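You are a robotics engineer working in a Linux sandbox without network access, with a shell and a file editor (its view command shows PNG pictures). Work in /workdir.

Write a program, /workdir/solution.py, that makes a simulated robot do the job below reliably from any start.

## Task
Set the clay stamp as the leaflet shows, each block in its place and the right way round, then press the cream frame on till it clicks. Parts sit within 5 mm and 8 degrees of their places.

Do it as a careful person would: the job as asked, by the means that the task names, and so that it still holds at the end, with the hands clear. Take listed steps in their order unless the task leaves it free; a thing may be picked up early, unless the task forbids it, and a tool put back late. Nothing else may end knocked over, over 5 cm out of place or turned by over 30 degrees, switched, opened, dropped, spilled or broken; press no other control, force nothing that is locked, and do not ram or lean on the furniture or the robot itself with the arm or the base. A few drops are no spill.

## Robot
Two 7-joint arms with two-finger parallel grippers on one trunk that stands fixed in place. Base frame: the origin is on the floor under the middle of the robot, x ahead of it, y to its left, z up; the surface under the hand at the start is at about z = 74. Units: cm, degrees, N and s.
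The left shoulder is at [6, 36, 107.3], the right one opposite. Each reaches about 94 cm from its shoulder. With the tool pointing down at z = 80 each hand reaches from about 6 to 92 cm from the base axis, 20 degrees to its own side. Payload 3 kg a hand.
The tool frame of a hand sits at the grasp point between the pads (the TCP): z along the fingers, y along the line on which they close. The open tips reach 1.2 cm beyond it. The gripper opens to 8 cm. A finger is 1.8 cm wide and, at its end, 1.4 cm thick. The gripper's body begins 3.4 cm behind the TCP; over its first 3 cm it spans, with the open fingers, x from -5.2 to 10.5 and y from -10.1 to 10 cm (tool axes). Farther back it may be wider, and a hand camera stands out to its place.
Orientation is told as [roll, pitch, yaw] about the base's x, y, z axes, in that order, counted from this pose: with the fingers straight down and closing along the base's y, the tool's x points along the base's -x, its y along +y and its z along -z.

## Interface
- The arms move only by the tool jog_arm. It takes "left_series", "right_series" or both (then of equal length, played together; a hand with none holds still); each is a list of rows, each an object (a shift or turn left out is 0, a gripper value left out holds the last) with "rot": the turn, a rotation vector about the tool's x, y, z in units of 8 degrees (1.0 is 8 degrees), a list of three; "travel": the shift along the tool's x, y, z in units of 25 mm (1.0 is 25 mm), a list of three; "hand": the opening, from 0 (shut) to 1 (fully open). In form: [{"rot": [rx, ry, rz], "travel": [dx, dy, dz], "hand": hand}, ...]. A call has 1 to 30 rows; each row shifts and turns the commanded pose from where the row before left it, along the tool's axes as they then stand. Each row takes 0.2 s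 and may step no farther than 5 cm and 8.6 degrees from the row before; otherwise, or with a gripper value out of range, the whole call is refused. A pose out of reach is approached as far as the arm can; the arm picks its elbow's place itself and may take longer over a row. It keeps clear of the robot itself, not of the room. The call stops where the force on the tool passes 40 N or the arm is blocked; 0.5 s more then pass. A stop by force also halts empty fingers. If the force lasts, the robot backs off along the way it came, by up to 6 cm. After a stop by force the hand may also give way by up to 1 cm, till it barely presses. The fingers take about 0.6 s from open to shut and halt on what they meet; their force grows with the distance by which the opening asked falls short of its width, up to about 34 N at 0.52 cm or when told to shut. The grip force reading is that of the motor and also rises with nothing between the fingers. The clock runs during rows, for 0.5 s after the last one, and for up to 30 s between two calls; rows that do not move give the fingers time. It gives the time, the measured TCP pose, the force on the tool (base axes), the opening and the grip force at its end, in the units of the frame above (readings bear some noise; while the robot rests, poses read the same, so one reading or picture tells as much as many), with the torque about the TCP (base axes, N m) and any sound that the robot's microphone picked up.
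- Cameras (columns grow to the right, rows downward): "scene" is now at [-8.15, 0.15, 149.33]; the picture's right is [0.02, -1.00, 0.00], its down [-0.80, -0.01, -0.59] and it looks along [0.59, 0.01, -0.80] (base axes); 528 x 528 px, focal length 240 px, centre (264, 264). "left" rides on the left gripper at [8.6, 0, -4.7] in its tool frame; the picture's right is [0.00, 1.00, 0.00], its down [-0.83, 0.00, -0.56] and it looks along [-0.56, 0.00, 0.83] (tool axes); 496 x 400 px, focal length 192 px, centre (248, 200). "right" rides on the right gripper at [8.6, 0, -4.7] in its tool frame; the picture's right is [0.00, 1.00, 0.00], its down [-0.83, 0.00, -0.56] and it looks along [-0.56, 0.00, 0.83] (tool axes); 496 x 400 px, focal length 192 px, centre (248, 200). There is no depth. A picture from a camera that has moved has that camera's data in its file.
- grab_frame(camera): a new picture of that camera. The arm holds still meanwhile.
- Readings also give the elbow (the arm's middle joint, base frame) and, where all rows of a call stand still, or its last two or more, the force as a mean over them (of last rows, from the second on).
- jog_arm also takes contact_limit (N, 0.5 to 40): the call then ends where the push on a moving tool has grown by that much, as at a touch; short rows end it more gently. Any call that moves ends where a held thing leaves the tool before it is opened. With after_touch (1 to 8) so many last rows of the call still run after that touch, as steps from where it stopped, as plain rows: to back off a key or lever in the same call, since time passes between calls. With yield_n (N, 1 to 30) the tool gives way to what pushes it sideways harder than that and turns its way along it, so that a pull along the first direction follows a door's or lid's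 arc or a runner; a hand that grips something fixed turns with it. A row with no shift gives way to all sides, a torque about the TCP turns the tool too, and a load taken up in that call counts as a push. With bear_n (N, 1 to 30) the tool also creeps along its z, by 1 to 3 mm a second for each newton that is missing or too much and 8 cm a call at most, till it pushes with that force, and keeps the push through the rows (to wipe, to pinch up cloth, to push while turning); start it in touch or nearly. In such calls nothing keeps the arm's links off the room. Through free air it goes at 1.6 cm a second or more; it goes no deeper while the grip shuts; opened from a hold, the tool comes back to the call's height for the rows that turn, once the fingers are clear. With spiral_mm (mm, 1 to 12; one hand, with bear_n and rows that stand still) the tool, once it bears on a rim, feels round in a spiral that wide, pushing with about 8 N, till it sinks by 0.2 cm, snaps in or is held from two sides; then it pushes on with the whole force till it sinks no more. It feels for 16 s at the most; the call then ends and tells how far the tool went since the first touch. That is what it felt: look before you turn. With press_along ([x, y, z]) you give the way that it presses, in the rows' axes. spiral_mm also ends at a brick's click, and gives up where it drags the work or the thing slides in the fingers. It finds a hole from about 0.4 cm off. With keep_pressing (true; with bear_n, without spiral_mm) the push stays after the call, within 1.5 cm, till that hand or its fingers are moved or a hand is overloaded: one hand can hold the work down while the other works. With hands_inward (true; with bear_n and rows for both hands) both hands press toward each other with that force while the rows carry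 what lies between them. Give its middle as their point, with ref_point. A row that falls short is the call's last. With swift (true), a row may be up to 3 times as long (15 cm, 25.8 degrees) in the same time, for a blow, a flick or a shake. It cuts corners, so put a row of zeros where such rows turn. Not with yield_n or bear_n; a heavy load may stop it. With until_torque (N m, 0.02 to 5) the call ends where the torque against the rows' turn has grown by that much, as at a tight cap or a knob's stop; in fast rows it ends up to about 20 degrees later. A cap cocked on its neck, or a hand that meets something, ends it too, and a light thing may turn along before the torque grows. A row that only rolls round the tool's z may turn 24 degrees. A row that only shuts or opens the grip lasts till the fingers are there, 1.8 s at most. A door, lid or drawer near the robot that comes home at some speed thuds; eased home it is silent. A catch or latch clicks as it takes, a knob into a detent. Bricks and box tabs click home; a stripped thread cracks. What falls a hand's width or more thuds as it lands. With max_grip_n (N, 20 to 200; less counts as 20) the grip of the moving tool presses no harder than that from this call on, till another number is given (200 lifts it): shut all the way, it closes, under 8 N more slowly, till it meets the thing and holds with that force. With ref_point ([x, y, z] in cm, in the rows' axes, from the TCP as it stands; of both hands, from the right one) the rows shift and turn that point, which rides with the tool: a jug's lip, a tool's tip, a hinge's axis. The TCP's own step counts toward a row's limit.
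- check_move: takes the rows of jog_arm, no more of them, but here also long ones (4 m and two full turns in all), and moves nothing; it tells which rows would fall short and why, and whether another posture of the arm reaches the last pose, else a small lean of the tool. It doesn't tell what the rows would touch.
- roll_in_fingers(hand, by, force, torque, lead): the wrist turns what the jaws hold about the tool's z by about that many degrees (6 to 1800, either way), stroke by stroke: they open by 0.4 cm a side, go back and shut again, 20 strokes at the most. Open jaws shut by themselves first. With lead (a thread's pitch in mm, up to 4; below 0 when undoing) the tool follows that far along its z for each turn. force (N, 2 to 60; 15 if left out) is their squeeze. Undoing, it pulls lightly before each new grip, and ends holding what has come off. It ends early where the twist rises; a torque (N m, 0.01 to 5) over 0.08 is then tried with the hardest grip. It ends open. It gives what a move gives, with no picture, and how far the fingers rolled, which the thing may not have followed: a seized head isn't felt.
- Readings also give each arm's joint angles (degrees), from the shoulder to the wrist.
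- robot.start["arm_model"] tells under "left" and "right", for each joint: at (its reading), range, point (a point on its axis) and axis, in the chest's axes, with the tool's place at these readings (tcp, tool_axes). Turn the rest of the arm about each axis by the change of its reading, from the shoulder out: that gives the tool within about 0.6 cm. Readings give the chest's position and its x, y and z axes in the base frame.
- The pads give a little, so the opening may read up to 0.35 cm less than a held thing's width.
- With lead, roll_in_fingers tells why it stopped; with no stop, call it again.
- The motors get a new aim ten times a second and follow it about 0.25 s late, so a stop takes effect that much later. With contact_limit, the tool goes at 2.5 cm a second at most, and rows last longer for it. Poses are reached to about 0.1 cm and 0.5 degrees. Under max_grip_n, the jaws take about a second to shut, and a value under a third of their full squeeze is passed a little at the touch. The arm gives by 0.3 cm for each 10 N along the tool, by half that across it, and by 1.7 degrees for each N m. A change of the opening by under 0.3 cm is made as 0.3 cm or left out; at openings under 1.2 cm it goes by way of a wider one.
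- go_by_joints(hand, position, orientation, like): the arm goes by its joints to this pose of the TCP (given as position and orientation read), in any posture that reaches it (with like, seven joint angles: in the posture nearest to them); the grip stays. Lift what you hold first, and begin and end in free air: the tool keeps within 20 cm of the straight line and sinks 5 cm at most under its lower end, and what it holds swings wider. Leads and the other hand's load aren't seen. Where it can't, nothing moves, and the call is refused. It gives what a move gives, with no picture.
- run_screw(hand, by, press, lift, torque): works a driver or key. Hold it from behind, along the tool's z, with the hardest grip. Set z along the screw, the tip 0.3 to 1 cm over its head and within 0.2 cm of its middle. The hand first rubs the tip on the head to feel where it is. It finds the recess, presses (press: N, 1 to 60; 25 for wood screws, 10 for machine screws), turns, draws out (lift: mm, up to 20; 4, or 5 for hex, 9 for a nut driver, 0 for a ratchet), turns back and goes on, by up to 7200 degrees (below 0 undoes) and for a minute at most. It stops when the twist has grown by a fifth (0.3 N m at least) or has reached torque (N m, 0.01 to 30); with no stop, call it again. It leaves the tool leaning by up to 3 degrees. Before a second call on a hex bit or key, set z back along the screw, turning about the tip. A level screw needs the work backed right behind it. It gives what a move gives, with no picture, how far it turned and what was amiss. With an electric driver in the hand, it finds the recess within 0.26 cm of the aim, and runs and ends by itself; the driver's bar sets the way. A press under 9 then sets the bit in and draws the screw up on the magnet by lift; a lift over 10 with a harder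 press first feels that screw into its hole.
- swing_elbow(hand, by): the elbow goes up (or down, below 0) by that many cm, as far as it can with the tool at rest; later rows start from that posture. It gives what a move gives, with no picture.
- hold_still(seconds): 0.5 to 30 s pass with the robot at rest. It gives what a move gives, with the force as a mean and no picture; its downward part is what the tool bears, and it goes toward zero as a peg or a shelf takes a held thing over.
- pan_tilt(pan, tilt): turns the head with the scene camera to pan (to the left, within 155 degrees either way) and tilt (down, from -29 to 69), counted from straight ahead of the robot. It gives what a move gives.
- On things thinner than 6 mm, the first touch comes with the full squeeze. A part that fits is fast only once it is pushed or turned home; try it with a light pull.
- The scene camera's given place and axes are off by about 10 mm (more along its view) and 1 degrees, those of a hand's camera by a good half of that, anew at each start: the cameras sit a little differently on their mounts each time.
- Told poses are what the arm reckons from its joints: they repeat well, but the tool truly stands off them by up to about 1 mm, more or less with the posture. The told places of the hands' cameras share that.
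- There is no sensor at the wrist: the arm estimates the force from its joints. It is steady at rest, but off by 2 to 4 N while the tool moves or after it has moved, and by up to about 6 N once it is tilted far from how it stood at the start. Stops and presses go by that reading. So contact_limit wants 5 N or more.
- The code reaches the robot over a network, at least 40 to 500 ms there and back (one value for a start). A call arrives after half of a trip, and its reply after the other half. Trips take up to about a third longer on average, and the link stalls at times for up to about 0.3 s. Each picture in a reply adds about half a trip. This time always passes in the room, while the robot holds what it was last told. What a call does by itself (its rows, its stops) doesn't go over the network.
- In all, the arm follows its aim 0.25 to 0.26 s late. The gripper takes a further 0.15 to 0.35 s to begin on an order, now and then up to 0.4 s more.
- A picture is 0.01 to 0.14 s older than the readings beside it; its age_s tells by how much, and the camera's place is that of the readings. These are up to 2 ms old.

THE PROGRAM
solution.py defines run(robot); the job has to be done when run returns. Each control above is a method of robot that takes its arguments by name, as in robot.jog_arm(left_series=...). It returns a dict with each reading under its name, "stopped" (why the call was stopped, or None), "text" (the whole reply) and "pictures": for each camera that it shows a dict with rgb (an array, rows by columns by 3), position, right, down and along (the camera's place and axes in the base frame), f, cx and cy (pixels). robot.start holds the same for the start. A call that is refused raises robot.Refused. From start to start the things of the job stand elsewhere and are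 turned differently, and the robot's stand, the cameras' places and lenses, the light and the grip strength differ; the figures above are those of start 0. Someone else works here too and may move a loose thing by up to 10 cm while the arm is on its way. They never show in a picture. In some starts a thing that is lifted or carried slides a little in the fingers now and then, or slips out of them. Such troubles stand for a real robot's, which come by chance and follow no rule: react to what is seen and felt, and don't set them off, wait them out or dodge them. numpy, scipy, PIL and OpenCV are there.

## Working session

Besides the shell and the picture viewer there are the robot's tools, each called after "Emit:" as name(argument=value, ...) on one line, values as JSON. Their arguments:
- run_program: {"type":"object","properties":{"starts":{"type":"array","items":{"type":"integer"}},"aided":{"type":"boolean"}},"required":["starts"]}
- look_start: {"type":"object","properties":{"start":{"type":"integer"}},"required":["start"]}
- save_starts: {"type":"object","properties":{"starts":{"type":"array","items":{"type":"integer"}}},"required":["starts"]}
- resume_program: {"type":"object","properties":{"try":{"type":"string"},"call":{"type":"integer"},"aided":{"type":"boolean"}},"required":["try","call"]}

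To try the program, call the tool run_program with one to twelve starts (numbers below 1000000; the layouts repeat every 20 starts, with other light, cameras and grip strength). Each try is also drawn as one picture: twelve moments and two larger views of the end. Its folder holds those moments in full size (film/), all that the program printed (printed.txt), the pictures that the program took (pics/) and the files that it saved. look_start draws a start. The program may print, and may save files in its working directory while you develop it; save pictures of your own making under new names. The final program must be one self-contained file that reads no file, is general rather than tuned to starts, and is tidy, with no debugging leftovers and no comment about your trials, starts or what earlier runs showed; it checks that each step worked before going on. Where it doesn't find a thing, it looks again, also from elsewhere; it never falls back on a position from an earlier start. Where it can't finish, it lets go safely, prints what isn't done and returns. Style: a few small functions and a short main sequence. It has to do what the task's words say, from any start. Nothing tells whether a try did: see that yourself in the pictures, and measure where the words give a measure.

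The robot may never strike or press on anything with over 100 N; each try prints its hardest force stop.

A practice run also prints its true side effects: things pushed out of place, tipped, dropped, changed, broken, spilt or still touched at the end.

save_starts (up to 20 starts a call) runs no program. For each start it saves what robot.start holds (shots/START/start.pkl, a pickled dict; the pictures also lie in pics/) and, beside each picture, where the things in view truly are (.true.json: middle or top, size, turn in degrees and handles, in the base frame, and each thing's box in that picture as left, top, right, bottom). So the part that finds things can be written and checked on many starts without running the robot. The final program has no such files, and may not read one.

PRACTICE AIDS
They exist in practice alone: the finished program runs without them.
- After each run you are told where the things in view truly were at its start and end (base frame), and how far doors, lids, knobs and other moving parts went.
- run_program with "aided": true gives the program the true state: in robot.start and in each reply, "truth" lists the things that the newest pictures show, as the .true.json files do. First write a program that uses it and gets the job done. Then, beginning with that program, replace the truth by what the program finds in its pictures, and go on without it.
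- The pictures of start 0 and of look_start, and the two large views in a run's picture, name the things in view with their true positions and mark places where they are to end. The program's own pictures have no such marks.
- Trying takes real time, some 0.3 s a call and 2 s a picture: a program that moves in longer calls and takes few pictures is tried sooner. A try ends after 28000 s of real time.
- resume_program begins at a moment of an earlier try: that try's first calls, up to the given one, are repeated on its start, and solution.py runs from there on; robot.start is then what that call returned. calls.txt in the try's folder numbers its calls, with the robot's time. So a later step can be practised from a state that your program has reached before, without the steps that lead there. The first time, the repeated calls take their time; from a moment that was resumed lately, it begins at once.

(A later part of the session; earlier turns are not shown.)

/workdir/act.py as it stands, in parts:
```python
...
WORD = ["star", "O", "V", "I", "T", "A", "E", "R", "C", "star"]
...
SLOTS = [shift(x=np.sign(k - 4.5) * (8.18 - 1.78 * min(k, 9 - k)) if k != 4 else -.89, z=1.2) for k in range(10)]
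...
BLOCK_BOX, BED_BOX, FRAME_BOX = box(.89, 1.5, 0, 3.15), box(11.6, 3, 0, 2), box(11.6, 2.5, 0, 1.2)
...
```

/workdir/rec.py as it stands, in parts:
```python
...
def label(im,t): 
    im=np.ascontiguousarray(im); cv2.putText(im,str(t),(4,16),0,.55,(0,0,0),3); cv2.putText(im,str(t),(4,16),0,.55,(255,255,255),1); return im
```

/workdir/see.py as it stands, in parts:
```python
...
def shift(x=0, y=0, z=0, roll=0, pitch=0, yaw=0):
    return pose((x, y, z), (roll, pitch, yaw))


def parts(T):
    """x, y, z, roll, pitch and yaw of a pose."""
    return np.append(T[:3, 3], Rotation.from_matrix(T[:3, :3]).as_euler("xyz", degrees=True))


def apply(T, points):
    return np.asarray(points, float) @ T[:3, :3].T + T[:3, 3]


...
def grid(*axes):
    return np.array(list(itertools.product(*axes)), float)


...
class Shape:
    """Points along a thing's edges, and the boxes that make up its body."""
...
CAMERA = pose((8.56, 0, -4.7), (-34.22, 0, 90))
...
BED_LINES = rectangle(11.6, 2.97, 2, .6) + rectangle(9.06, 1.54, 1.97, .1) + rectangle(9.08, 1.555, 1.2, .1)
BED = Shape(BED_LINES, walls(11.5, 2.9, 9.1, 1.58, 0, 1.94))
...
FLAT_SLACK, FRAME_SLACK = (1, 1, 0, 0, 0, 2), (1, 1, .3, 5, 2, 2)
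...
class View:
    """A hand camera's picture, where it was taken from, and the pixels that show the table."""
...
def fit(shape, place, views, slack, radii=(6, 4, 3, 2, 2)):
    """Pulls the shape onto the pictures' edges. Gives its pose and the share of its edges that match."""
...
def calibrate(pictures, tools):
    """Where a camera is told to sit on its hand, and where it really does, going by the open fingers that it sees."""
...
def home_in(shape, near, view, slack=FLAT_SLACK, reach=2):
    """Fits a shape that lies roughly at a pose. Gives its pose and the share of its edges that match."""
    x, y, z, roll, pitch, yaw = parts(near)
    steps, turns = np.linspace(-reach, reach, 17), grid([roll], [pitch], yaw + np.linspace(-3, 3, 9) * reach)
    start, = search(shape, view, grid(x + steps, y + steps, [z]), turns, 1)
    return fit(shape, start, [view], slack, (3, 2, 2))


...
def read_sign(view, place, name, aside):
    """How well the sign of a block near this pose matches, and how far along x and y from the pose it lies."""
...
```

Emit:
run_program(starts=[4000,4101,4202,4303,4404,4505,4606,4707,4811,4913,5015,5119])

```text
start 4000: the program ran to its end; ended at 631 s after 366 calls; force stops 0; side effects: none; picture: runs/044_start4000/film.png
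truly, at the start (base frame, cm): steel stamp bed middle [50.1, -12.9, 75.6], turned -161.0 degrees; star block middle [61.3, 2.9, 75.6], turned -64.0 degrees; letter block middle [74.5, -45.2, 75.6], turned -86.0 degrees; letter block middle [67.9, 0.1, 75.6], turned -34.0 degrees; letter block middle [69.7, -40.0, 75.6], turned 155.0 degrees; letter block middle [84.3, 10.0, 75.6], turned 55.0 degrees; letter block middle [68.1, -24.9, 75.6], turned -99.0 degrees; letter block middle [57.3, -1.2, 75.6], turned -79.0 degrees; letter block middle [75.4, -24.3, 75.6], turned 175.0 degrees; letter block middle [66.7, 25.9, 75.6], turned 10.0 degrees; star block middle [50.9, -28.1, 75.6], turned 94.0 degrees; keeper frame middle [77.6, -6.4, 75.8], turned 80.0 degrees; frame rest middle [77.3, -5.6, 74.6], turned -92.0 degrees
truly, at the end (base frame, cm): steel stamp bed middle [50.1, -12.9, 75.6], turned -161.0 degrees; star block middle [42.5, -15.5, 76.8], turned -161.0 degrees; letter block middle [44.2, -15.0, 76.8], turned -161.0 degrees; letter block middle [45.8, -14.4, 76.8], turned -161.0 degrees; letter block middle [47.5, -13.8, 76.8], turned -161.0 degrees; letter block middle [49.4, -13.2, 76.8], turned -163.0 degrees; letter block middle [51.2, -12.6, 76.8], turned -161.0 degrees; letter block middle [52.8, -12.0, 76.8], turned -161.0 degrees; letter block middle [54.5, -11.4, 76.8], turned -162.0 degrees; letter block middle [56.2, -10.8, 76.8], turned 19.0 degrees; star block middle [57.9, -10.3, 76.8], turned 19.0 degrees; keeper frame middle [50.1, -12.9, 76.7], turned 19.0 degrees
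Looking afresh: the row is not right
Looking afresh: the fingers missed the E
Looking afresh: the row is not right
Looking afresh: the row is not right

start 4101: the program ran to its end; ended at 452 s after 230 calls; force stops 0; side effects: none; picture: runs/044_start4101/film.png
truly, at the start (base frame, cm): steel stamp bed middle [61.7, -4.9, 75.6], turned -126.0 degrees; star block middle [71.6, 12.3, 75.6], turned 40.0 degrees; letter block middle [68.5, -27.1, 75.6], turned -135.0 degrees; letter block middle [57.1, 14.7, 75.6], turned -123.0 degrees; letter block middle [71.6, -38.0, 75.6], turned 0.0 degrees; letter block middle [87.5, 11.8, 75.6], turned 23.0 degrees; letter block middle [63.0, -25.0, 75.6], turned -101.0 degrees; letter block middle [57.1, 8.9, 75.6], turned -88.0 degrees; letter block middle [68.6, -19.4, 75.6], turned 77.0 degrees; letter block middle [71.8, 28.8, 75.6], turned -117.0 degrees; star block middle [50.9, -29.9, 75.6], turned 106.0 degrees; keeper frame middle [77.5, -8.8, 75.8], turned -95.0 degrees; frame rest middle [77.5, -8.8, 74.6], turned -95.0 degrees
truly, at the end (base frame, cm): steel stamp bed middle [61.7, -4.9, 75.6], turned -126.0 degrees; star block middle [56.9, -11.5, 76.8], turned -126.0 degrees; letter block middle [58.0, -10.1, 76.8], turned -126.0 degrees; letter block middle [59.0, -8.7, 76.8], turned -126.0 degrees; letter block middle [60.0, -7.3, 76.8], turned -126.0 degrees; letter block middle [61.1, -5.8, 76.8], turned -126.0 degrees; letter block middle [62.3, -4.1, 76.8], turned -126.0 degrees; letter block middle [63.4, -2.6, 76.8], turned -126.0 degrees; letter block middle [64.4, -1.2, 76.8], turned -126.0 degrees; letter block middle [65.5, 0.2, 76.8], turned 54.0 degrees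; star block middle [66.5, 1.7, 76.8], turned 54.0 degrees; keeper frame middle [61.7, -4.9, 76.7], turned -126.0 degrees
Looking afresh: the hand fell short of its aim

start 4202: the program ran to its end; ended at 537 s after 305 calls; force stops 0; side effects: none; picture: runs/044_start4202/film.png
truly, at the start (base frame, cm): steel stamp bed middle [40.9, 5.3, 75.6], turned 60.0 degrees; star block middle [52.9, 30.4, 75.6], turned -90.0 degrees; letter block middle [46.9, -32.4, 75.6], turned -94.0 degrees; letter block middle [43.9, 21.6, 75.6], turned 100.0 degrees; letter block middle [78.7, -26.4, 75.6], turned 92.0 degrees; letter block middle [45.6, 29.7, 75.6], turned -47.0 degrees; letter block middle [41.4, -10.2, 75.6], turned -131.0 degrees; letter block middle [66.7, 13.7, 75.6], turned -70.0 degrees; letter block middle [61.9, -28.4, 75.6], turned 157.0 degrees; letter block middle [53.6, 37.9, 75.6], turned -55.0 degrees; star block middle [41.9, -30.9, 75.6], turned 168.0 degrees; keeper frame middle [71.3, -3.8, 75.7], turned 98.0 degrees; frame rest middle [68.0, -1.0, 74.6], turned -90.0 degrees; small clay petal middle [62.8, 67.8, 77.5], turned -90.0 degrees; clay candle seat middle [69.7, 65.2, 76.1], turned -90.0 degrees; small clay petal middle [70.8, 71.9, 77.5], turned -90.0 degrees
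truly, at the end (base frame, cm): steel stamp bed middle [40.9, 5.3, 75.6], turned 60.0 degrees; star block middle [36.9, -1.8, 76.8], turned -120.0 degrees; keeper frame middle [40.9, 5.3, 76.7], turned 60.0 degrees; spacer tube middle [51.5, -80.8, 81.5], turned -90.0 degrees
Looking afresh: stopped in row 4 (left hand): the held thing left the tool; the commanded pose is now the measured one
Looking afresh: stopped in row 4 (right hand): the held thing left the tool; the commanded pose is now the measured one
Looking afresh: stopped in row 7 (left hand): the held thing left the tool; the commanded pose is now the measured one

start 4303: the program ran to its end; ended at 383 s after 196 calls; force stops 0; side effects: none; picture: runs/044_start4303/film.png
truly, at the start (base frame, cm): steel stamp bed middle [60.7, -5.7, 75.6], turned -161.0 degrees; star block middle [68.3, 15.3, 75.6], turned 33.0 degrees; letter block middle [66.6, -33.7, 75.6], turned -3.0 degrees; letter block middle [60.0, 13.7, 75.6], turned 58.0 degrees; letter block middle [77.8, -32.1, 75.6], turned -90.0 degrees; letter block middle [82.4, 26.9, 75.6], turned 49.0 degrees; letter block middle [71.2, -16.8, 75.6], turned -77.0 degrees; letter block middle [76.5, 11.6, 75.6], turned 95.0 degrees; letter block middle [72.3, -27.3, 75.6], turned 176.0 degrees; letter block middle [66.6, 30.6, 75.6], turned -100.0 degrees; star block middle [53.6, -26.6, 75.6], turned -113.0 degrees; keeper frame middle [77.7, -3.3, 75.8], turned -91.0 degrees; small clay petal middle [72.8, 67.8, 77.5], turned -90.0 degrees
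truly, at the end (base frame, cm): steel stamp bed middle [60.7, -5.7, 75.6], turned -161.0 degrees; star block middle [53.0, -8.2, 76.8], turned 18.0 degrees; letter block middle [54.7, -7.7, 76.8], turned -162.0 degrees; letter block middle [56.3, -7.1, 76.8], turned -162.0 degrees; letter block middle [58.0, -6.6, 76.8], turned -162.0 degrees; letter block middle [59.7, -6.0, 76.8], turned -162.0 degrees; letter block middle [61.7, -5.4, 76.8], turned -162.0 degrees; letter block middle [63.4, -4.8, 76.8], turned 18.0 degrees; letter block middle [65.1, -4.2, 76.8], turned -162.0 degrees; letter block middle [66.7, -3.7, 76.8], turned -162.0 degrees; star block middle [68.4, -3.1, 76.8], turned -162.0 degrees; keeper frame middle [60.7, -5.7, 76.7], turned -162.0 degrees

start 4404: the program ran to its end; ended at 358 s after 184 calls; force stops 0; side effects: none; picture: runs/044_start4404/film.png
truly, at the start (base frame, cm): steel stamp bed middle [40.1, 12.2, 75.6], turned -154.0 degrees; star block middle [63.3, 31.9, 75.6], turned 131.0 degrees; letter block middle [53.3, -9.7, 75.6], turned -147.0 degrees; letter block middle [44.9, 32.6, 75.6], turned 99.0 degrees; letter block middle [75.2, -10.1, 75.6], turned -55.0 degrees; letter block middle [53.4, 36.7, 75.6], turned -55.0 degrees; letter block middle [73.3, 2.2, 75.6], turned -132.0 degrees; letter block middle [52.2, 25.5, 75.6], turned -176.0 degrees; letter block middle [63.0, -15.7, 75.6], turned 162.0 degrees; letter block middle [47.9, 37.4, 75.6], turned 136.0 degrees; star block middle [67.9, -21.2, 75.6], turned 87.0 degrees; keeper frame middle [67.0, 15.8, 75.8], turned -92.0 degrees; frame rest middle [67.0, 15.8, 74.6], turned -92.0 degrees; stamp leaflet middle [93.0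, 9.8, 87.3], turned -97.0 degrees
truly, at the end (base frame, cm): steel stamp bed middle [40.1, 12.2, 75.6], turned -154.0 degrees; star block middle [47.5, 15.7, 76.8], turned -154.0 degrees; letter block middle [34.5, 9.4, 76.8], turned -154.0 degrees; letter block middle [36.1, 10.2, 76.8], turned -154.0 degrees; letter block middle [37.7, 11.0, 76.8], turned -154.0 degrees; letter block middle [39.2, 11.7, 76.8], turned -154.0 degrees; letter block middle [41.0, 12.6, 76.8], turned -154.0 degrees; letter block middle [42.7, 13.4, 76.8], turned -154.0 degrees; letter block middle [44.3, 14.2, 76.8], turned -154.0 degrees; letter block middle [45.9, 15.0, 76.8], turned 26.0 degrees; star block middle [32.9, 8.6, 76.8], turned -154.0 degrees; keeper frame middle [40.1, 12.2, 76.7], turned -154.0 degrees; spacer tube middle [56.5, -70.8, 81.5], turned -90.0 degrees; spacer tube middle [66.5, -70.8, 81.5], turned -90.0 degrees

start 4505: the program ran to its end; ended at 452 s after 245 calls; force stops 0; side effects: none; picture: runs/044_start4505/film.png
truly, at the start (base frame, cm): steel stamp bed middle [57.5, -6.7, 75.6], turned 89.0 degrees; star block middle [64.0, 22.3, 75.6], turned -34.0 degrees; letter block middle [67.0, -36.0, 75.6], turned -137.0 degrees; letter block middle [60.4, 16.2, 75.6], turned -5.0 degrees; letter block middle [57.4, -29.7, 75.6], turned -87.0 degrees; letter block middle [76.0, 21.6, 75.6], turned 77.0 degrees; letter block middle [48.8, -12.5, 75.6], turned -87.0 degrees; letter block middle [49.5, 0.6, 75.6], turned 23.0 degrees; letter block middle [52.4, -22.3, 75.6], turned 149.0 degrees; letter block middle [47.7, 31.8, 75.6], turned -62.0 degrees; star block middle [47.1, -32.7, 75.6], turned -156.0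 degrees; keeper frame middle [72.0, -6.2, 75.8], turned -82.0 degrees; frame rest middle [72.0, -6.2, 74.6], turned -82.0 degrees
truly, at the end (base frame, cm): steel stamp bed middle [57.5, -6.6, 75.6], turned 89.0 degrees; star block middle [57.7, 1.5, 76.8], turned -91.0 degrees; letter block middle [57.7, -0.3, 76.8], turned 89.0 degrees; letter block middle [57.6, -2.0, 76.8], turned 89.0 degrees; letter block middle [57.6, -3.8, 76.8], turned 89.0 degrees; letter block middle [57.6, -5.5, 76.8], turned 89.0 degrees; letter block middle [57.5, -7.4, 76.8], turned 88.0 degrees; letter block middle [57.4, -9.5, 76.8], turned 89.0 degrees; letter block middle [57.4, -11.3, 76.8], turned 89.0 degrees; letter block middle [57.4, -13.0, 76.8], turned -91.0 degrees; star block middle [57.3, -14.8, 76.8], turned -91.0 degrees; keeper frame middle [57.5, -6.6, 76.7], turned -91.0 degrees; small clay petal middle [62.8, 62.8, 77.5], turned -90.0 degrees
Looking afresh: stopped in row 7 (right hand): the held thing left the tool; the commanded pose is now the measured one

start 4606: the program ran to its end; ended at 414 s after 211 calls; force stops 0; side effects: none; picture: runs/044_start4606/film.png
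truly, at the start (base frame, cm): steel stamp bed middle [50.5, -8.9, 75.6], turned 72.0 degrees; star block middle [72.5, 7.7, 75.6], turned 54.0 degrees; letter block middle [47.5, -41.5, 75.6], turned -54.0 degrees; letter block middle [55.3, 13.0, 75.6], turned 32.0 degrees; letter block middle [68.6, -41.1, 75.6], turned -117.0 degrees; letter block middle [78.2, 11.8, 75.6], turned 122.0 degrees; letter block middle [61.2, -19.3, 75.6], turned -161.0 degrees; letter block middle [68.8, 2.7, 75.6], turned -101.0 degrees; letter block middle [68.3, -34.8, 75.6], turned -149.0 degrees; letter block middle [75.6, 26.6, 75.6], turned 178.0 degrees; star block middle [59.8, -34.6, 75.6], turned -137.0 degrees; keeper frame middle [74.4, -18.2, 75.8], turned -93.0 degrees; frame rest middle [73.2, -17.1, 74.6], turned -64.0 degrees; stamp leaflet middle [96.3, -15.6, 87.3], turned -87.0 degrees
truly, at the end (base frame, cm): steel stamp bed middle [50.5, -8.9, 75.6], turned 72.0 degrees; star block middle [53.1, -1.2, 76.8], turned 72.0 degrees; letter block middle [52.6, -2.9, 76.8], turned 72.0 degrees; letter block middle [52.0, -4.6, 76.8], turned 72.0 degrees; letter block middle [51.5, -6.2, 76.8], turned 72.0 degrees; letter block middle [50.9, -7.9, 76.8], turned 71.0 degrees; letter block middle [50.2, -9.8, 76.8], turned 72.0 degrees; letter block middle [49.7, -11.6, 76.8], turned -108.0 degrees; letter block middle [49.1, -13.3, 76.8], turned 71.0 degrees; letter block middle [48.5, -15.0, 76.8], turned 72.0 degrees; star block middle [48.0, -16.7, 76.8], turned -108.0 degrees; keeper frame middle [50.5, -8.9, 76.7], turned -108.0 degrees; clay candle seat middle [74.7, 55.2, 76.1], turned -90.0 degrees

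start 4707: the program ran to its end; ended at 361 s after 201 calls; force stops 0; side effects: none; picture: runs/044_start4707/film.png
truly, at the start (base frame, cm): steel stamp bed middle [60.4, -3.5, 75.6], turned -168.0 degrees; star block middle [73.0, 20.3, 75.6], turned 141.0 degrees; letter block middle [66.8, -40.8, 75.6], turned -33.0 degrees; letter block middle [72.5, 6.9, 75.6], turned 161.0 degrees; letter block middle [67.9, -29.8, 75.6], turned 59.0 degrees; letter block middle [79.5, 29.2, 75.6], turned 88.0 degrees; letter block middle [58.9, -20.3, 75.6], turned -118.0 degrees; letter block middle [64.2, 10.7, 75.6], turned -5.0 degrees; letter block middle [73.0, -15.2, 75.6], turned -151.0 degrees; letter block middle [55.4, 24.9, 75.6], turned -150.0 degrees; star block middle [47.8, -20.4, 75.6], turned -15.0 degrees; keeper frame middle [79.8, 4.6, 75.8], turned -97.0 degrees; frame rest middle [79.8, 4.6, 74.6], turned -97.0 degrees
truly, at the end (base frame, cm): steel stamp bed middle [60.4, -3.5, 75.6], turned -168.0 degrees; star block middle [52.4, -5.2, 76.8], turned -168.0 degrees; letter block middle [54.1, -4.8, 76.8], turned -168.0 degrees; letter block middle [55.9, -4.4, 76.8], turned -168.0 degrees; letter block middle [57.6, -4.1, 76.8], turned -168.0 degrees; letter block middle [59.3, -3.7, 76.8], turned -168.0 degrees; letter block middle [61.3, -3.2, 76.8], turned -168.0 degrees; letter block middle [63.2, -2.9, 76.8], turned 12.0 degrees; letter block middle [64.9, -2.5, 76.8], turned -168.0 degrees; letter block middle [66.6, -2.1, 76.8], turned -168.0 degrees; star block middle [68.3, -1.8, 76.8], turned 12.0 degrees; keeper frame middle [60.4, -3.5, 76.7], turned -168.0 degrees

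start 4811: the program ran to its end; ended at 415 s after 216 calls; force stops 0; side effects: none; picture: runs/044_start4811/film.png
truly, at the start (base frame, cm): steel stamp bed middle [38.4, -11.9, 75.6], turned -114.0 degrees; star block middle [68.4, 12.6, 75.6], turned 4.0 degrees; letter block middle [67.6, -42.2, 75.6], turned 174.0 degrees; letter block middle [49.2, 20.3, 75.6], turned -164.0 degrees; letter block middle [54.4, -39.9, 75.6], turned -7.0 degrees; letter block middle [65.2, 18.3, 75.6], turned 6.0 degrees; letter block middle [55.8, -30.5, 75.6], turned 112.0 degrees; letter block middle [52.2, 14.8, 75.6], turned -56.0 degrees; letter block middle [53.5, -21.0, 75.6], turned -155.0 degrees; letter block middle [58.8, 32.9, 75.6], turned -6.0 degrees; star block middle [49.7, -26.6, 75.6], turned -112.0 degrees; keeper frame middle [62.9, -9.3, 75.3], turned 104.0 degrees; frame rest middle [59.2, -9.4, 74.6], turned -68.0 degrees; small clay petal middle [62.8, 57.8, 77.5], turned -90.0 degrees; clay candle seat middle [69.7, 55.2, 76.1], turned -90.0 degrees; small clay petal middle [70.8, 61.9, 77.5], turned -90.0 degrees
truly, at the end (base frame, cm): steel stamp bed middle [38.4, -11.9, 75.6], turned -114.0 degrees; star block middle [35.0, -19.3, 76.8], turned -114.0 degrees; letter block middle [35.7, -17.7, 76.8], turned -114.0 degrees; letter block middle [36.5, -16.1, 76.8], turned -115.0 degrees; letter block middle [37.2, -14.5, 76.8], turned -115.0 degrees; letter block middle [37.9, -12.9, 76.8], turned -115.0 degrees; letter block middle [38.8, -10.9, 76.8], turned -114.0 degrees; letter block middle [39.5, -9.3, 76.8], turned -114.0 degrees; letter block middle [40.3, -7.7, 76.8], turned -114.0 degrees; letter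 block middle [41.0, -6.1, 76.8], turned -114.0 degrees; star block middle [41.7, -4.5, 76.8], turned -114.0 degrees; keeper frame middle [38.4, -11.9, 76.7], turned 66.0 degrees; small clay petal middle [62.8, 57.8, 77.5], turned -90.0 degrees; small clay petal middle [62.8, 66.0, 77.5], turned -90.0 degrees; small petal drying board middle [66.4, 65.2, 75.0], turned -90.0 degrees
Looking afresh: stopped in row 4 (left hand): the held thing left the tool; the commanded pose is now the measured one

start 4913: the program ran to its end; ended at 425 s after 186 calls; force stops 0; side effects: none; picture: runs/044_start4913/film.png
truly, at the start (base frame, cm): steel stamp bed middle [51.5, 1.7, 75.6], turned 101.0 degrees; star block middle [64.4, 18.0, 75.6], turned -28.0 degrees; letter block middle [45.8, -34.9, 75.6], turned -23.0 degrees; letter block middle [43.4, 14.2, 75.6], turned 8.0 degrees; letter block middle [63.2, -30.7, 75.6], turned 40.0 degrees; letter block middle [60.3, 31.5, 75.6], turned -97.0 degrees; letter block middle [42.4, -7.8, 75.6], turned -55.0 degrees; letter block middle [61.1, 25.1, 75.6], turned 151.0 degrees; letter block middle [53.8, -28.9, 75.6], turned 15.0 degrees; letter block middle [43.9, 35.3, 75.6], turned -140.0 degrees; star block middle [48.1, -28.2, 75.6], turned -90.0 degrees; keeper frame middle [66.5, 1.7, 75.8], turned -111.0 degrees; frame rest middle [66.5, 1.7, 74.6], turned -111.0 degrees; stamp leaflet middle [89.6, -11.7, 87.3], turned -80.0 degrees
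truly, at the end (base frame, cm): steel stamp bed middle [51.5, 1.7, 75.6], turned 101.0 degrees; star block middle [50.0, 9.7, 76.8], turned -79.0 degrees; letter block middle [50.3, 8.0, 76.8], turned 101.0 degrees; letter block middle [50.7, 6.3, 76.8], turned 101.0 degrees; letter block middle [51.0, 4.5, 76.8], turned 101.0 degrees; letter block middle [51.4, 2.8, 76.8], turned 101.0 degrees; letter block middle [51.7, 0.9, 76.8], turned 101.0 degrees; letter block middle [52.1, -1.1, 76.8], turned 101.0 degrees; letter block middle [52.5, -2.8, 76.8], turned 101.0 degrees; letter block middle [52.8, -4.6, 76.8], turned 101.0 degrees; star block middle [53.1, -6.3, 76.8], turned -79.0 degrees; keeper frame middle [51.5, 1.7, 76.7], turned -79.0 degrees; spacer tube middle [51.5, -80.8, 81.5], turned -90.0 degrees

start 5015: the program ran to its end; ended at 411 s after 213 calls; force stops 0; side effects: none; picture: runs/044_start5015/film.png
truly, at the start (base frame, cm): steel stamp bed middle [45.5, 0.6, 75.6], turned 15.0 degrees; star block middle [68.4, 22.3, 75.6], turned -61.0 degrees; letter block middle [54.7, -18.4, 75.6], turned 107.0 degrees; letter block middle [72.1, 11.9, 75.6], turned -15.0 degrees; letter block middle [66.5, -31.9, 75.6], turned -96.0 degrees; letter block middle [75.8, 22.2, 75.6], turned -2.0 degrees; letter block middle [60.6, -8.4, 75.6], turned -129.0 degrees; letter block middle [61.9, 15.7, 75.6], turned 27.0 degrees; letter block middle [60.8, -22.7, 75.6], turned -7.0 degrees; letter block middle [49.6, 27.1, 75.6], turned 32.0 degrees; star block middle [61.0, -27.6, 75.6], turned -132.0 degrees; keeper frame middle [70.3, -3.1, 75.8], turned 101.0 degrees; frame rest middle [73.0, -1.0, 74.6], turned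 -90.0 degrees; stamp leaflet middle [89.8, -3.4, 87.3], turned -88.0 degrees; bud vase middle [99.5, 39.0, 80.0], turned -90.0 degrees; small clay petal middle [67.8, 67.8, 77.5], turned -90.0 degrees
truly, at the end (base frame, cm): steel stamp bed middle [45.5, 0.6, 75.6], turned 15.0 degrees; star block middle [53.3, 2.6, 76.8], turned -165.0 degrees; letter block middle [51.6, 2.2, 76.8], turned 15.0 degrees; letter block middle [49.9, 1.7, 76.8], turned 15.0 degrees; letter block middle [48.1, 1.3, 76.8], turned 15.0 degrees; letter block middle [46.5, 0.8, 76.8], turned 15.0 degrees; letter block middle [44.6, 0.3, 76.8], turned 15.0 degrees; letter block middle [42.7, -0.2, 76.8], turned 15.0 degrees; letter block middle [41.0, -0.6, 76.8], turned 15.0 degrees; letter block middle [39.3, -1.0, 76.8], turned 15.0 degrees; star block middle [37.6, -1.5, 76.8], turned 15.0 degrees; keeper frame middle [45.5, 0.6, 76.7], turned -165.0 degrees
Looking afresh: stopped in row 5 (left hand): the held thing left the tool; the commanded pose is now the measured one

start 5119: the program ran to its end; ended at 354 s after 200 calls; force stops 0; side effects: none; picture: runs/044_start5119/film.png
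truly, at the start (base frame, cm): steel stamp bed middle [43.5, -5.0, 75.6], turned -175.0 degrees; star block middle [74.6, 12.9, 75.6], turned -86.0 degrees; letter block middle [55.9, -38.8, 75.6], turned -122.0 degrees; letter block middle [55.8, 18.5, 75.6], turned 115.0 degrees; letter block middle [61.2, -29.3, 75.6], turned -79.0 degrees; letter block middle [67.9, 26.6, 75.6], turned 88.0 degrees; letter block middle [50.8, -15.3, 75.6], turned -77.0 degrees; letter block middle [59.9, 4.2, 75.6], turned -74.0 degrees; letter block middle [67.6, -34.3, 75.6], turned 168.0 degrees; letter block middle [46.5, 11.6, 75.6], turned -157.0 degrees; star block middle [60.7, -19.7, 75.6], turned -114.0 degrees; keeper frame middle [70.2, -6.0, 75.8], turned 82.0 degrees; frame rest middle [68.0, -6.0, 74.6], turned -90.0 degrees; small clay petal middle [62.8, 62.8, 77.5], turned -90.0 degrees; clay candle seat middle [69.7, 60.2, 76.1], turned -90.0 degrees; stamp leaflet middle [90.4, -6.4, 87.3], turned -91.0 degrees
truly, at the end (base frame, cm): steel stamp bed middle [43.5, -5.0, 75.6], turned -175.0 degrees; star block middle [51.7, -4.3, 76.8], turned -175.0 degrees; letter block middle [37.2, -5.5, 76.8], turned -175.0 degrees; letter block middle [39.0, -5.3, 76.8], turned -175.0 degrees; letter block middle [40.7, -5.2, 76.8], turned -175.0 degrees; letter block middle [42.5, -5.1, 76.8], turned -176.0 degrees; letter block middle [44.3, -4.9, 76.8], turned -176.0 degrees; letter block middle [46.4, -4.8, 76.8], turned 5.0 degrees; letter block middle [48.2, -4.6, 76.8], turned -176.0 degrees; letter block middle [49.9, -4.5, 76.8], turned -175.0 degrees; star block middle [35.5, -5.6, 76.8], turned 5.0 degrees; keeper frame middle [43.5, -5.0, 76.7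], turned -175.0 degrees; small clay petal middle [62.8, 62.8, 77.5], turned -90.0 degrees
```

View /workdir/runs/044_start4202/film.png

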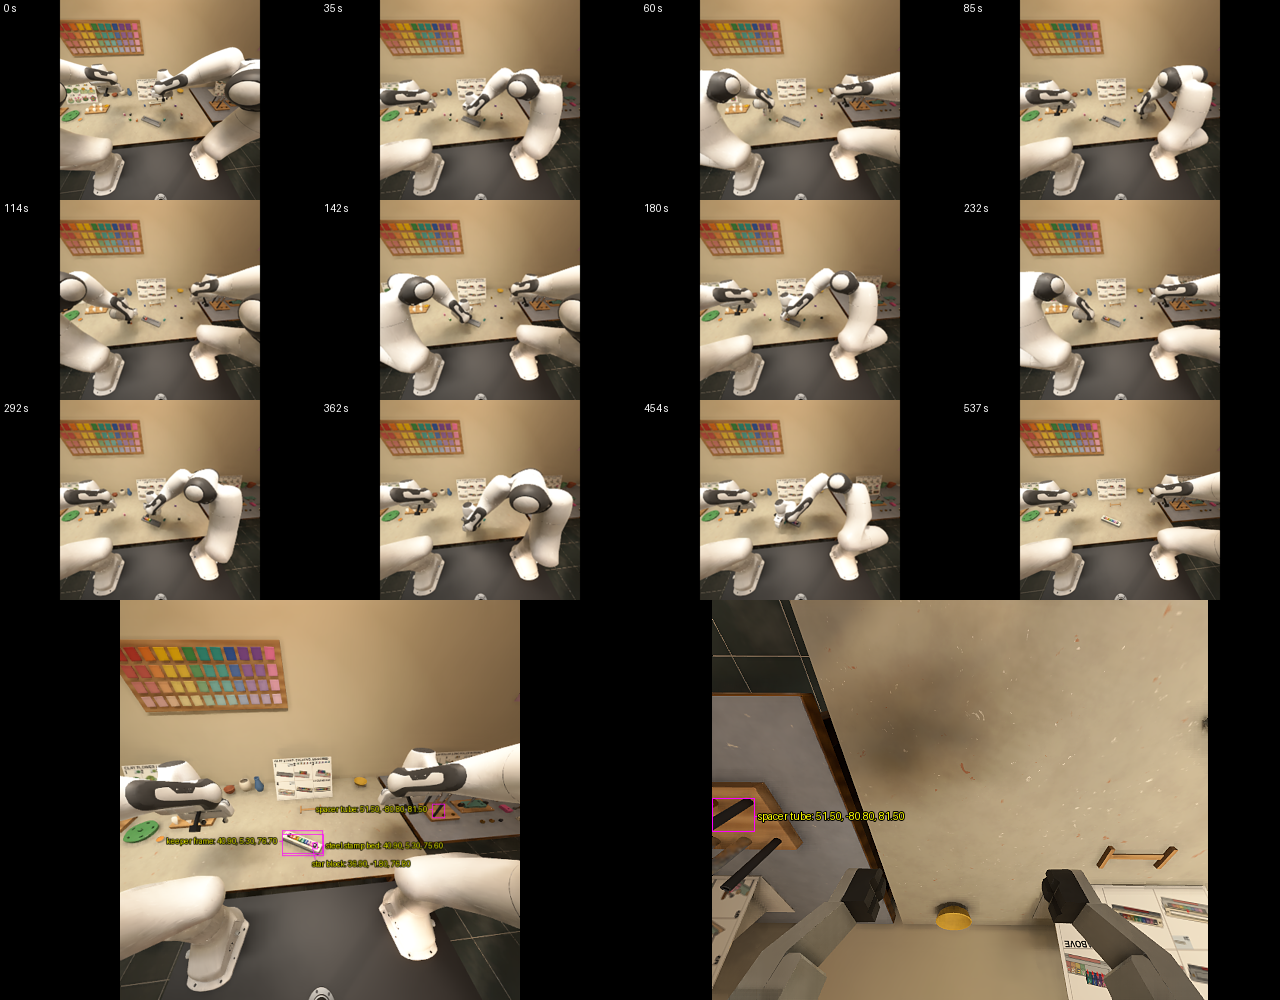

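```bash
cd /workdir; cat runs/044_start4000/printed.txt; ls runs/044_start4000/film runs/044_start4202/film; ls runs/044_start4000/pics | grep png | tr '\n' ' '; echo; ls runs/044_start4202/pics | grep png | tail -5; sed -n 1,6p runs/044_start4000/calls.txt | cut -c1-200
```

```text
Looking afresh: the row is not right
Looking afresh: the fingers missed the E
Looking afresh: the row is not right
Looking afresh: the row is not right
runs/044_start4000/film:
00_0s.png
01_41s.png
02_69s.png
03_97s.png
04_124s.png
05_165s.png
06_212s.png
07_265s.png
08_337s.png
09_419s.png
10_522s.png
11_631s.png

runs/044_start4202/film:
00_0s.png
01_35s.png
02_60s.png
03_85s.png
04_114s.png
05_142s.png
06_180s.png
07_232s.png
08_292s.png
09_362s.png
10_454s.png
11_537s.png
000_left.png 000_right.png 000_scene.png 003_left.png 005_left.png 008_left.png 010_left.png 014_right.png 016_right.png 018_right.png 020_right.png 023_right.png 025_right.png 028_right.png 035_right.png 044_right.png 051_right.png 060_right.png 068_right.png 077_right.png 084_right.png 096_left.png 108_left.png 115_left.png 127_right.png 134_right.png 145_left.png 152_left.png 161_right.png 168_right.png 176_right.png 182_right.png 190_right.png 197_right.png 203_right.png 207_left.png 209_left.png 211_left.png 213_left.png 216_right.png 218_right.png 220_right.png 222_right.png 225_right.png 230_right.png 232_right.png 244_left.png 246_left.png 248_left.png 250_left.png 254_right.png 256_right.png 258_right.png 260_right.png 262_right.png 264_right.png 266_right.png 278_right.png 285_right.png 290_right.png 300_right.png 303_left.png 305_left.png 307_left.png 309_left.png 314_right.png 317_right.png 319_right.png 321_right.png 323_right.png 325_right.png 327_right.png 339_right.png 346_right.png 352_right.png 355_left.png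 357_left.png 359_left.png 361_left.png 365_right.png 367_right.png 369_right.png 371_right.png 373_right.png 379_right.png 385_right.png 391_right.png 393_right.png 400_right.png 
314_right.png
318_left.png
321_right.png
332_right.png
338_right.png
1 1.6 s jog_arm
2 3.1 s jog_arm
3 3.2 s grab_frame
4 4.6 s jog_arm
5 4.7 s grab_frame
6 6.3 s jog_arm
```

```bash
cd /workdir && python - <<'E'
import cv2,numpy as np
from rec import label
def L(r,n): return label(cv2.imread(f'runs/044_start{r}/pics/{n}.png')[::-1,::-1],f'{r} {n}')
ims=[L(4202,'321_right'),L(4202,'338_right'),L(4000,'161_right'),L(4000,'168_right'),L(4000,'197_right'),L(4000,'203_right'),L(4000,'300_right'),L(4000,'352_right'),L(4000,'379_right')]
cv2.imwrite('tmp/a.png',np.vstack([np.hstack(ims[i:i+3]) for i in (0,3,6)]))
E
```

```text
(no output)
```

View /workdir/tmp/a.png

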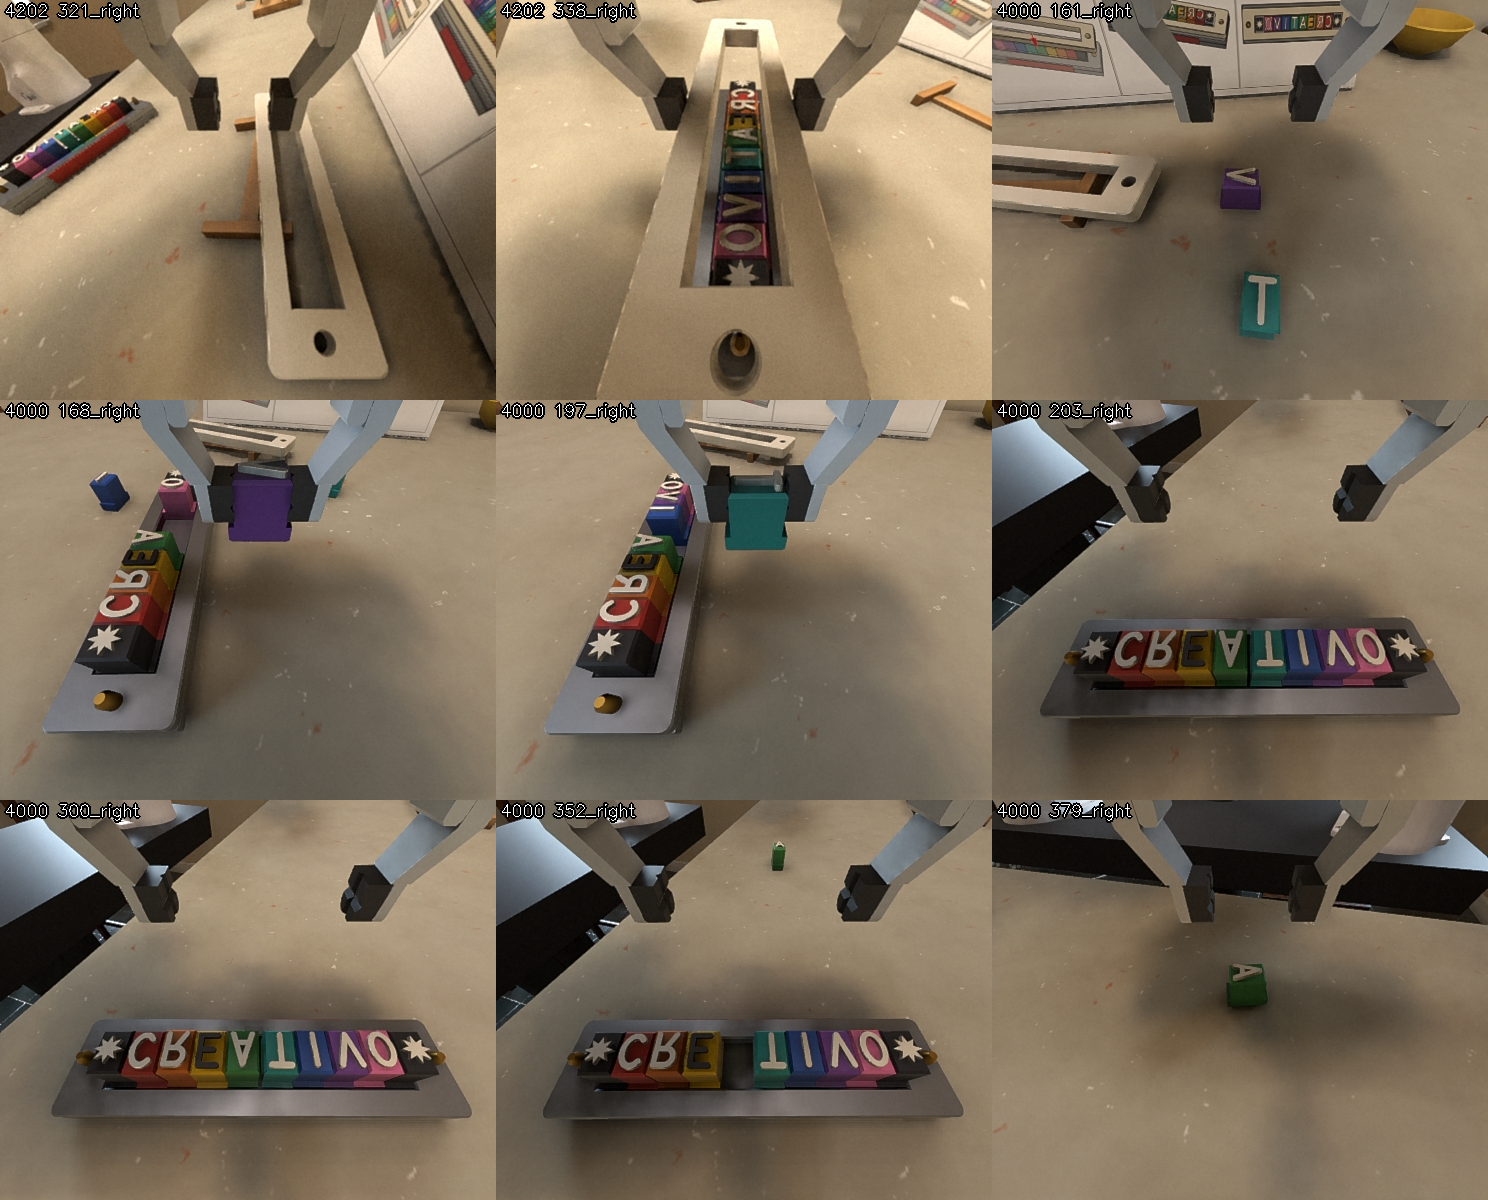

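```bash
cd /workdir && python build.py && cat > c2.py <<'E'
from rec import *
import json,sys
d='runs/044_start4000/pics/'
def P(n):
    j=json.load(open(d+n+'.json')); return dict(j,rgb=cv2.imread(d+n+'.png')[...,::-1])
pics=[P(n+'_right') for n in ('014','016','018','020')]
print({k:v for k,v in pics[0].items() if k!='rgb'})
mounts,share=calibrate(pics,[View(p,(CAMERA,CAMERA),None).tool for p in pics]); print(share)
for n in ('203','225','262','300','323','352','373','393'):
    v=View(P(n+'_right'),mounts,8); bed,sh=home_in(BED,shift(50.1,-12.9,74,yaw=-161),v)
    shape=Shape(BED_LINES, BED.boxes + [apply(SLOTS[k], BLOCK_BOX) for k in range(10)])
    bed,sh=max((fit(shape,shift(50.1,-12.9,74,yaw=-161)@shift(*s),[v],FLAT_SLACK) for s in grid(np.arange(-.6,.7,.3),np.arange(-.6,.7,.3))),key=lambda t:t[1])
    print(n,parts(bed)[[0,1,5]],round(sh,2),' '.join(f"{name}:{read_sign(v,bed@SLOTS[k],name,.35)[0]:.2f}/{read_sign(v,bed@SLOTS[k]@shift(yaw=180),name,.35)[0]:.2f}/{read_sign(v,bed@SLOTS[k],name,.35)[1]:.2f}" for k,name in enumerate(WORD) if name in 'TAER'))
E
python c2.py; cat runs/04[23]*/log.txt runs/034*/log.txt runs/02[678]*/log.txt | grep "row E" | awk '{print $4,$5,$6,$7}' | sort -n | head -20
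```

```text
1224 lines dev
{'position': [35.94, -12.26, 106.51], 'right': [0.0013, 1.0, 0.001], 'down': [0.9229, -0.0016, 0.385], 'along': [0.385, 0.0003, -0.9229], 'f': 191.7, 'cx': 248.0, 'cy': 200.0, 'age_s': 0.023}
0.8625778065857145
203 [  50.13  -12.89 -160.8 ] 0.76 T:0.90/0.67/-0.15 A:0.85/0.33/-0.05 E:0.44/0.40/-0.10 R:0.75/0.49/-0.05
225 [  50.13  -12.88 -160.92] 0.72 T:0.91/0.65/-0.10 A:0.87/0.37/-0.05 E:0.39/0.38/-0.05 R:0.77/0.50/0.00
262 [  50.12  -12.91 -160.91] 0.76 T:0.92/0.64/-0.15 A:0.88/0.36/-0.05 E:0.45/0.39/-0.10 R:0.77/0.50/-0.05
300 [  50.12  -12.91 -160.83] 0.77 T:0.91/0.69/-0.15 A:0.87/0.41/-0.10 E:0.49/0.39/-0.20 R:0.74/0.48/-0.15
323 [  50.16  -12.89 -160.95] 0.76 T:0.91/0.63/-0.15 A:0.88/0.35/-0.05 E:0.46/0.40/-0.15 R:0.75/0.50/-0.10
352 [  50.17  -12.89 -160.97] 0.74 T:0.90/0.64/-0.15 A:0.03/0.02/0.70 E:0.58/0.39/-0.25 R:0.76/0.50/-0.05
373 [  50.12  -12.9  -160.96] 0.75 T:0.91/0.68/-0.15 A:0.05/0.07/0.70 E:0.58/0.37/-0.35 R:0.77/0.52/-0.05
393 [  49.96  -12.31 -160.8 ] 0.13 T:0.00/0.00/-0.70 A:0.00/0.00/-0.70 E:0.00/0.00/-0.70 R:0.00/0.00/-0.70
0.48 0.52 0.05 0.30
0.50 0.52 0.05 0.25
0.50 0.52 0.05 0.30
0.54 0.49 -0.30 0.20
0.56 0.36 -0.10 True
0.56 0.41 0.05 -0.05
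0.59 0.39 -0.15 -0.20
0.62 0.42 -0.05 True
0.62 0.44 -0.05 True
0.62 0.50 0.70 False
0.63 0.39 -0.10 0.10
0.63 0.43 -0.05 True
0.64 0.37 0.00 0.10
0.64 0.42 -0.15 True
0.64 0.43 -0.05 True
0.64 0.44 -0.10 True
0.64 0.44 0.00 True
0.64 0.45 -0.05 True
0.64 0.47 -0.05 True
0.65 0.40 -0.05 True
```

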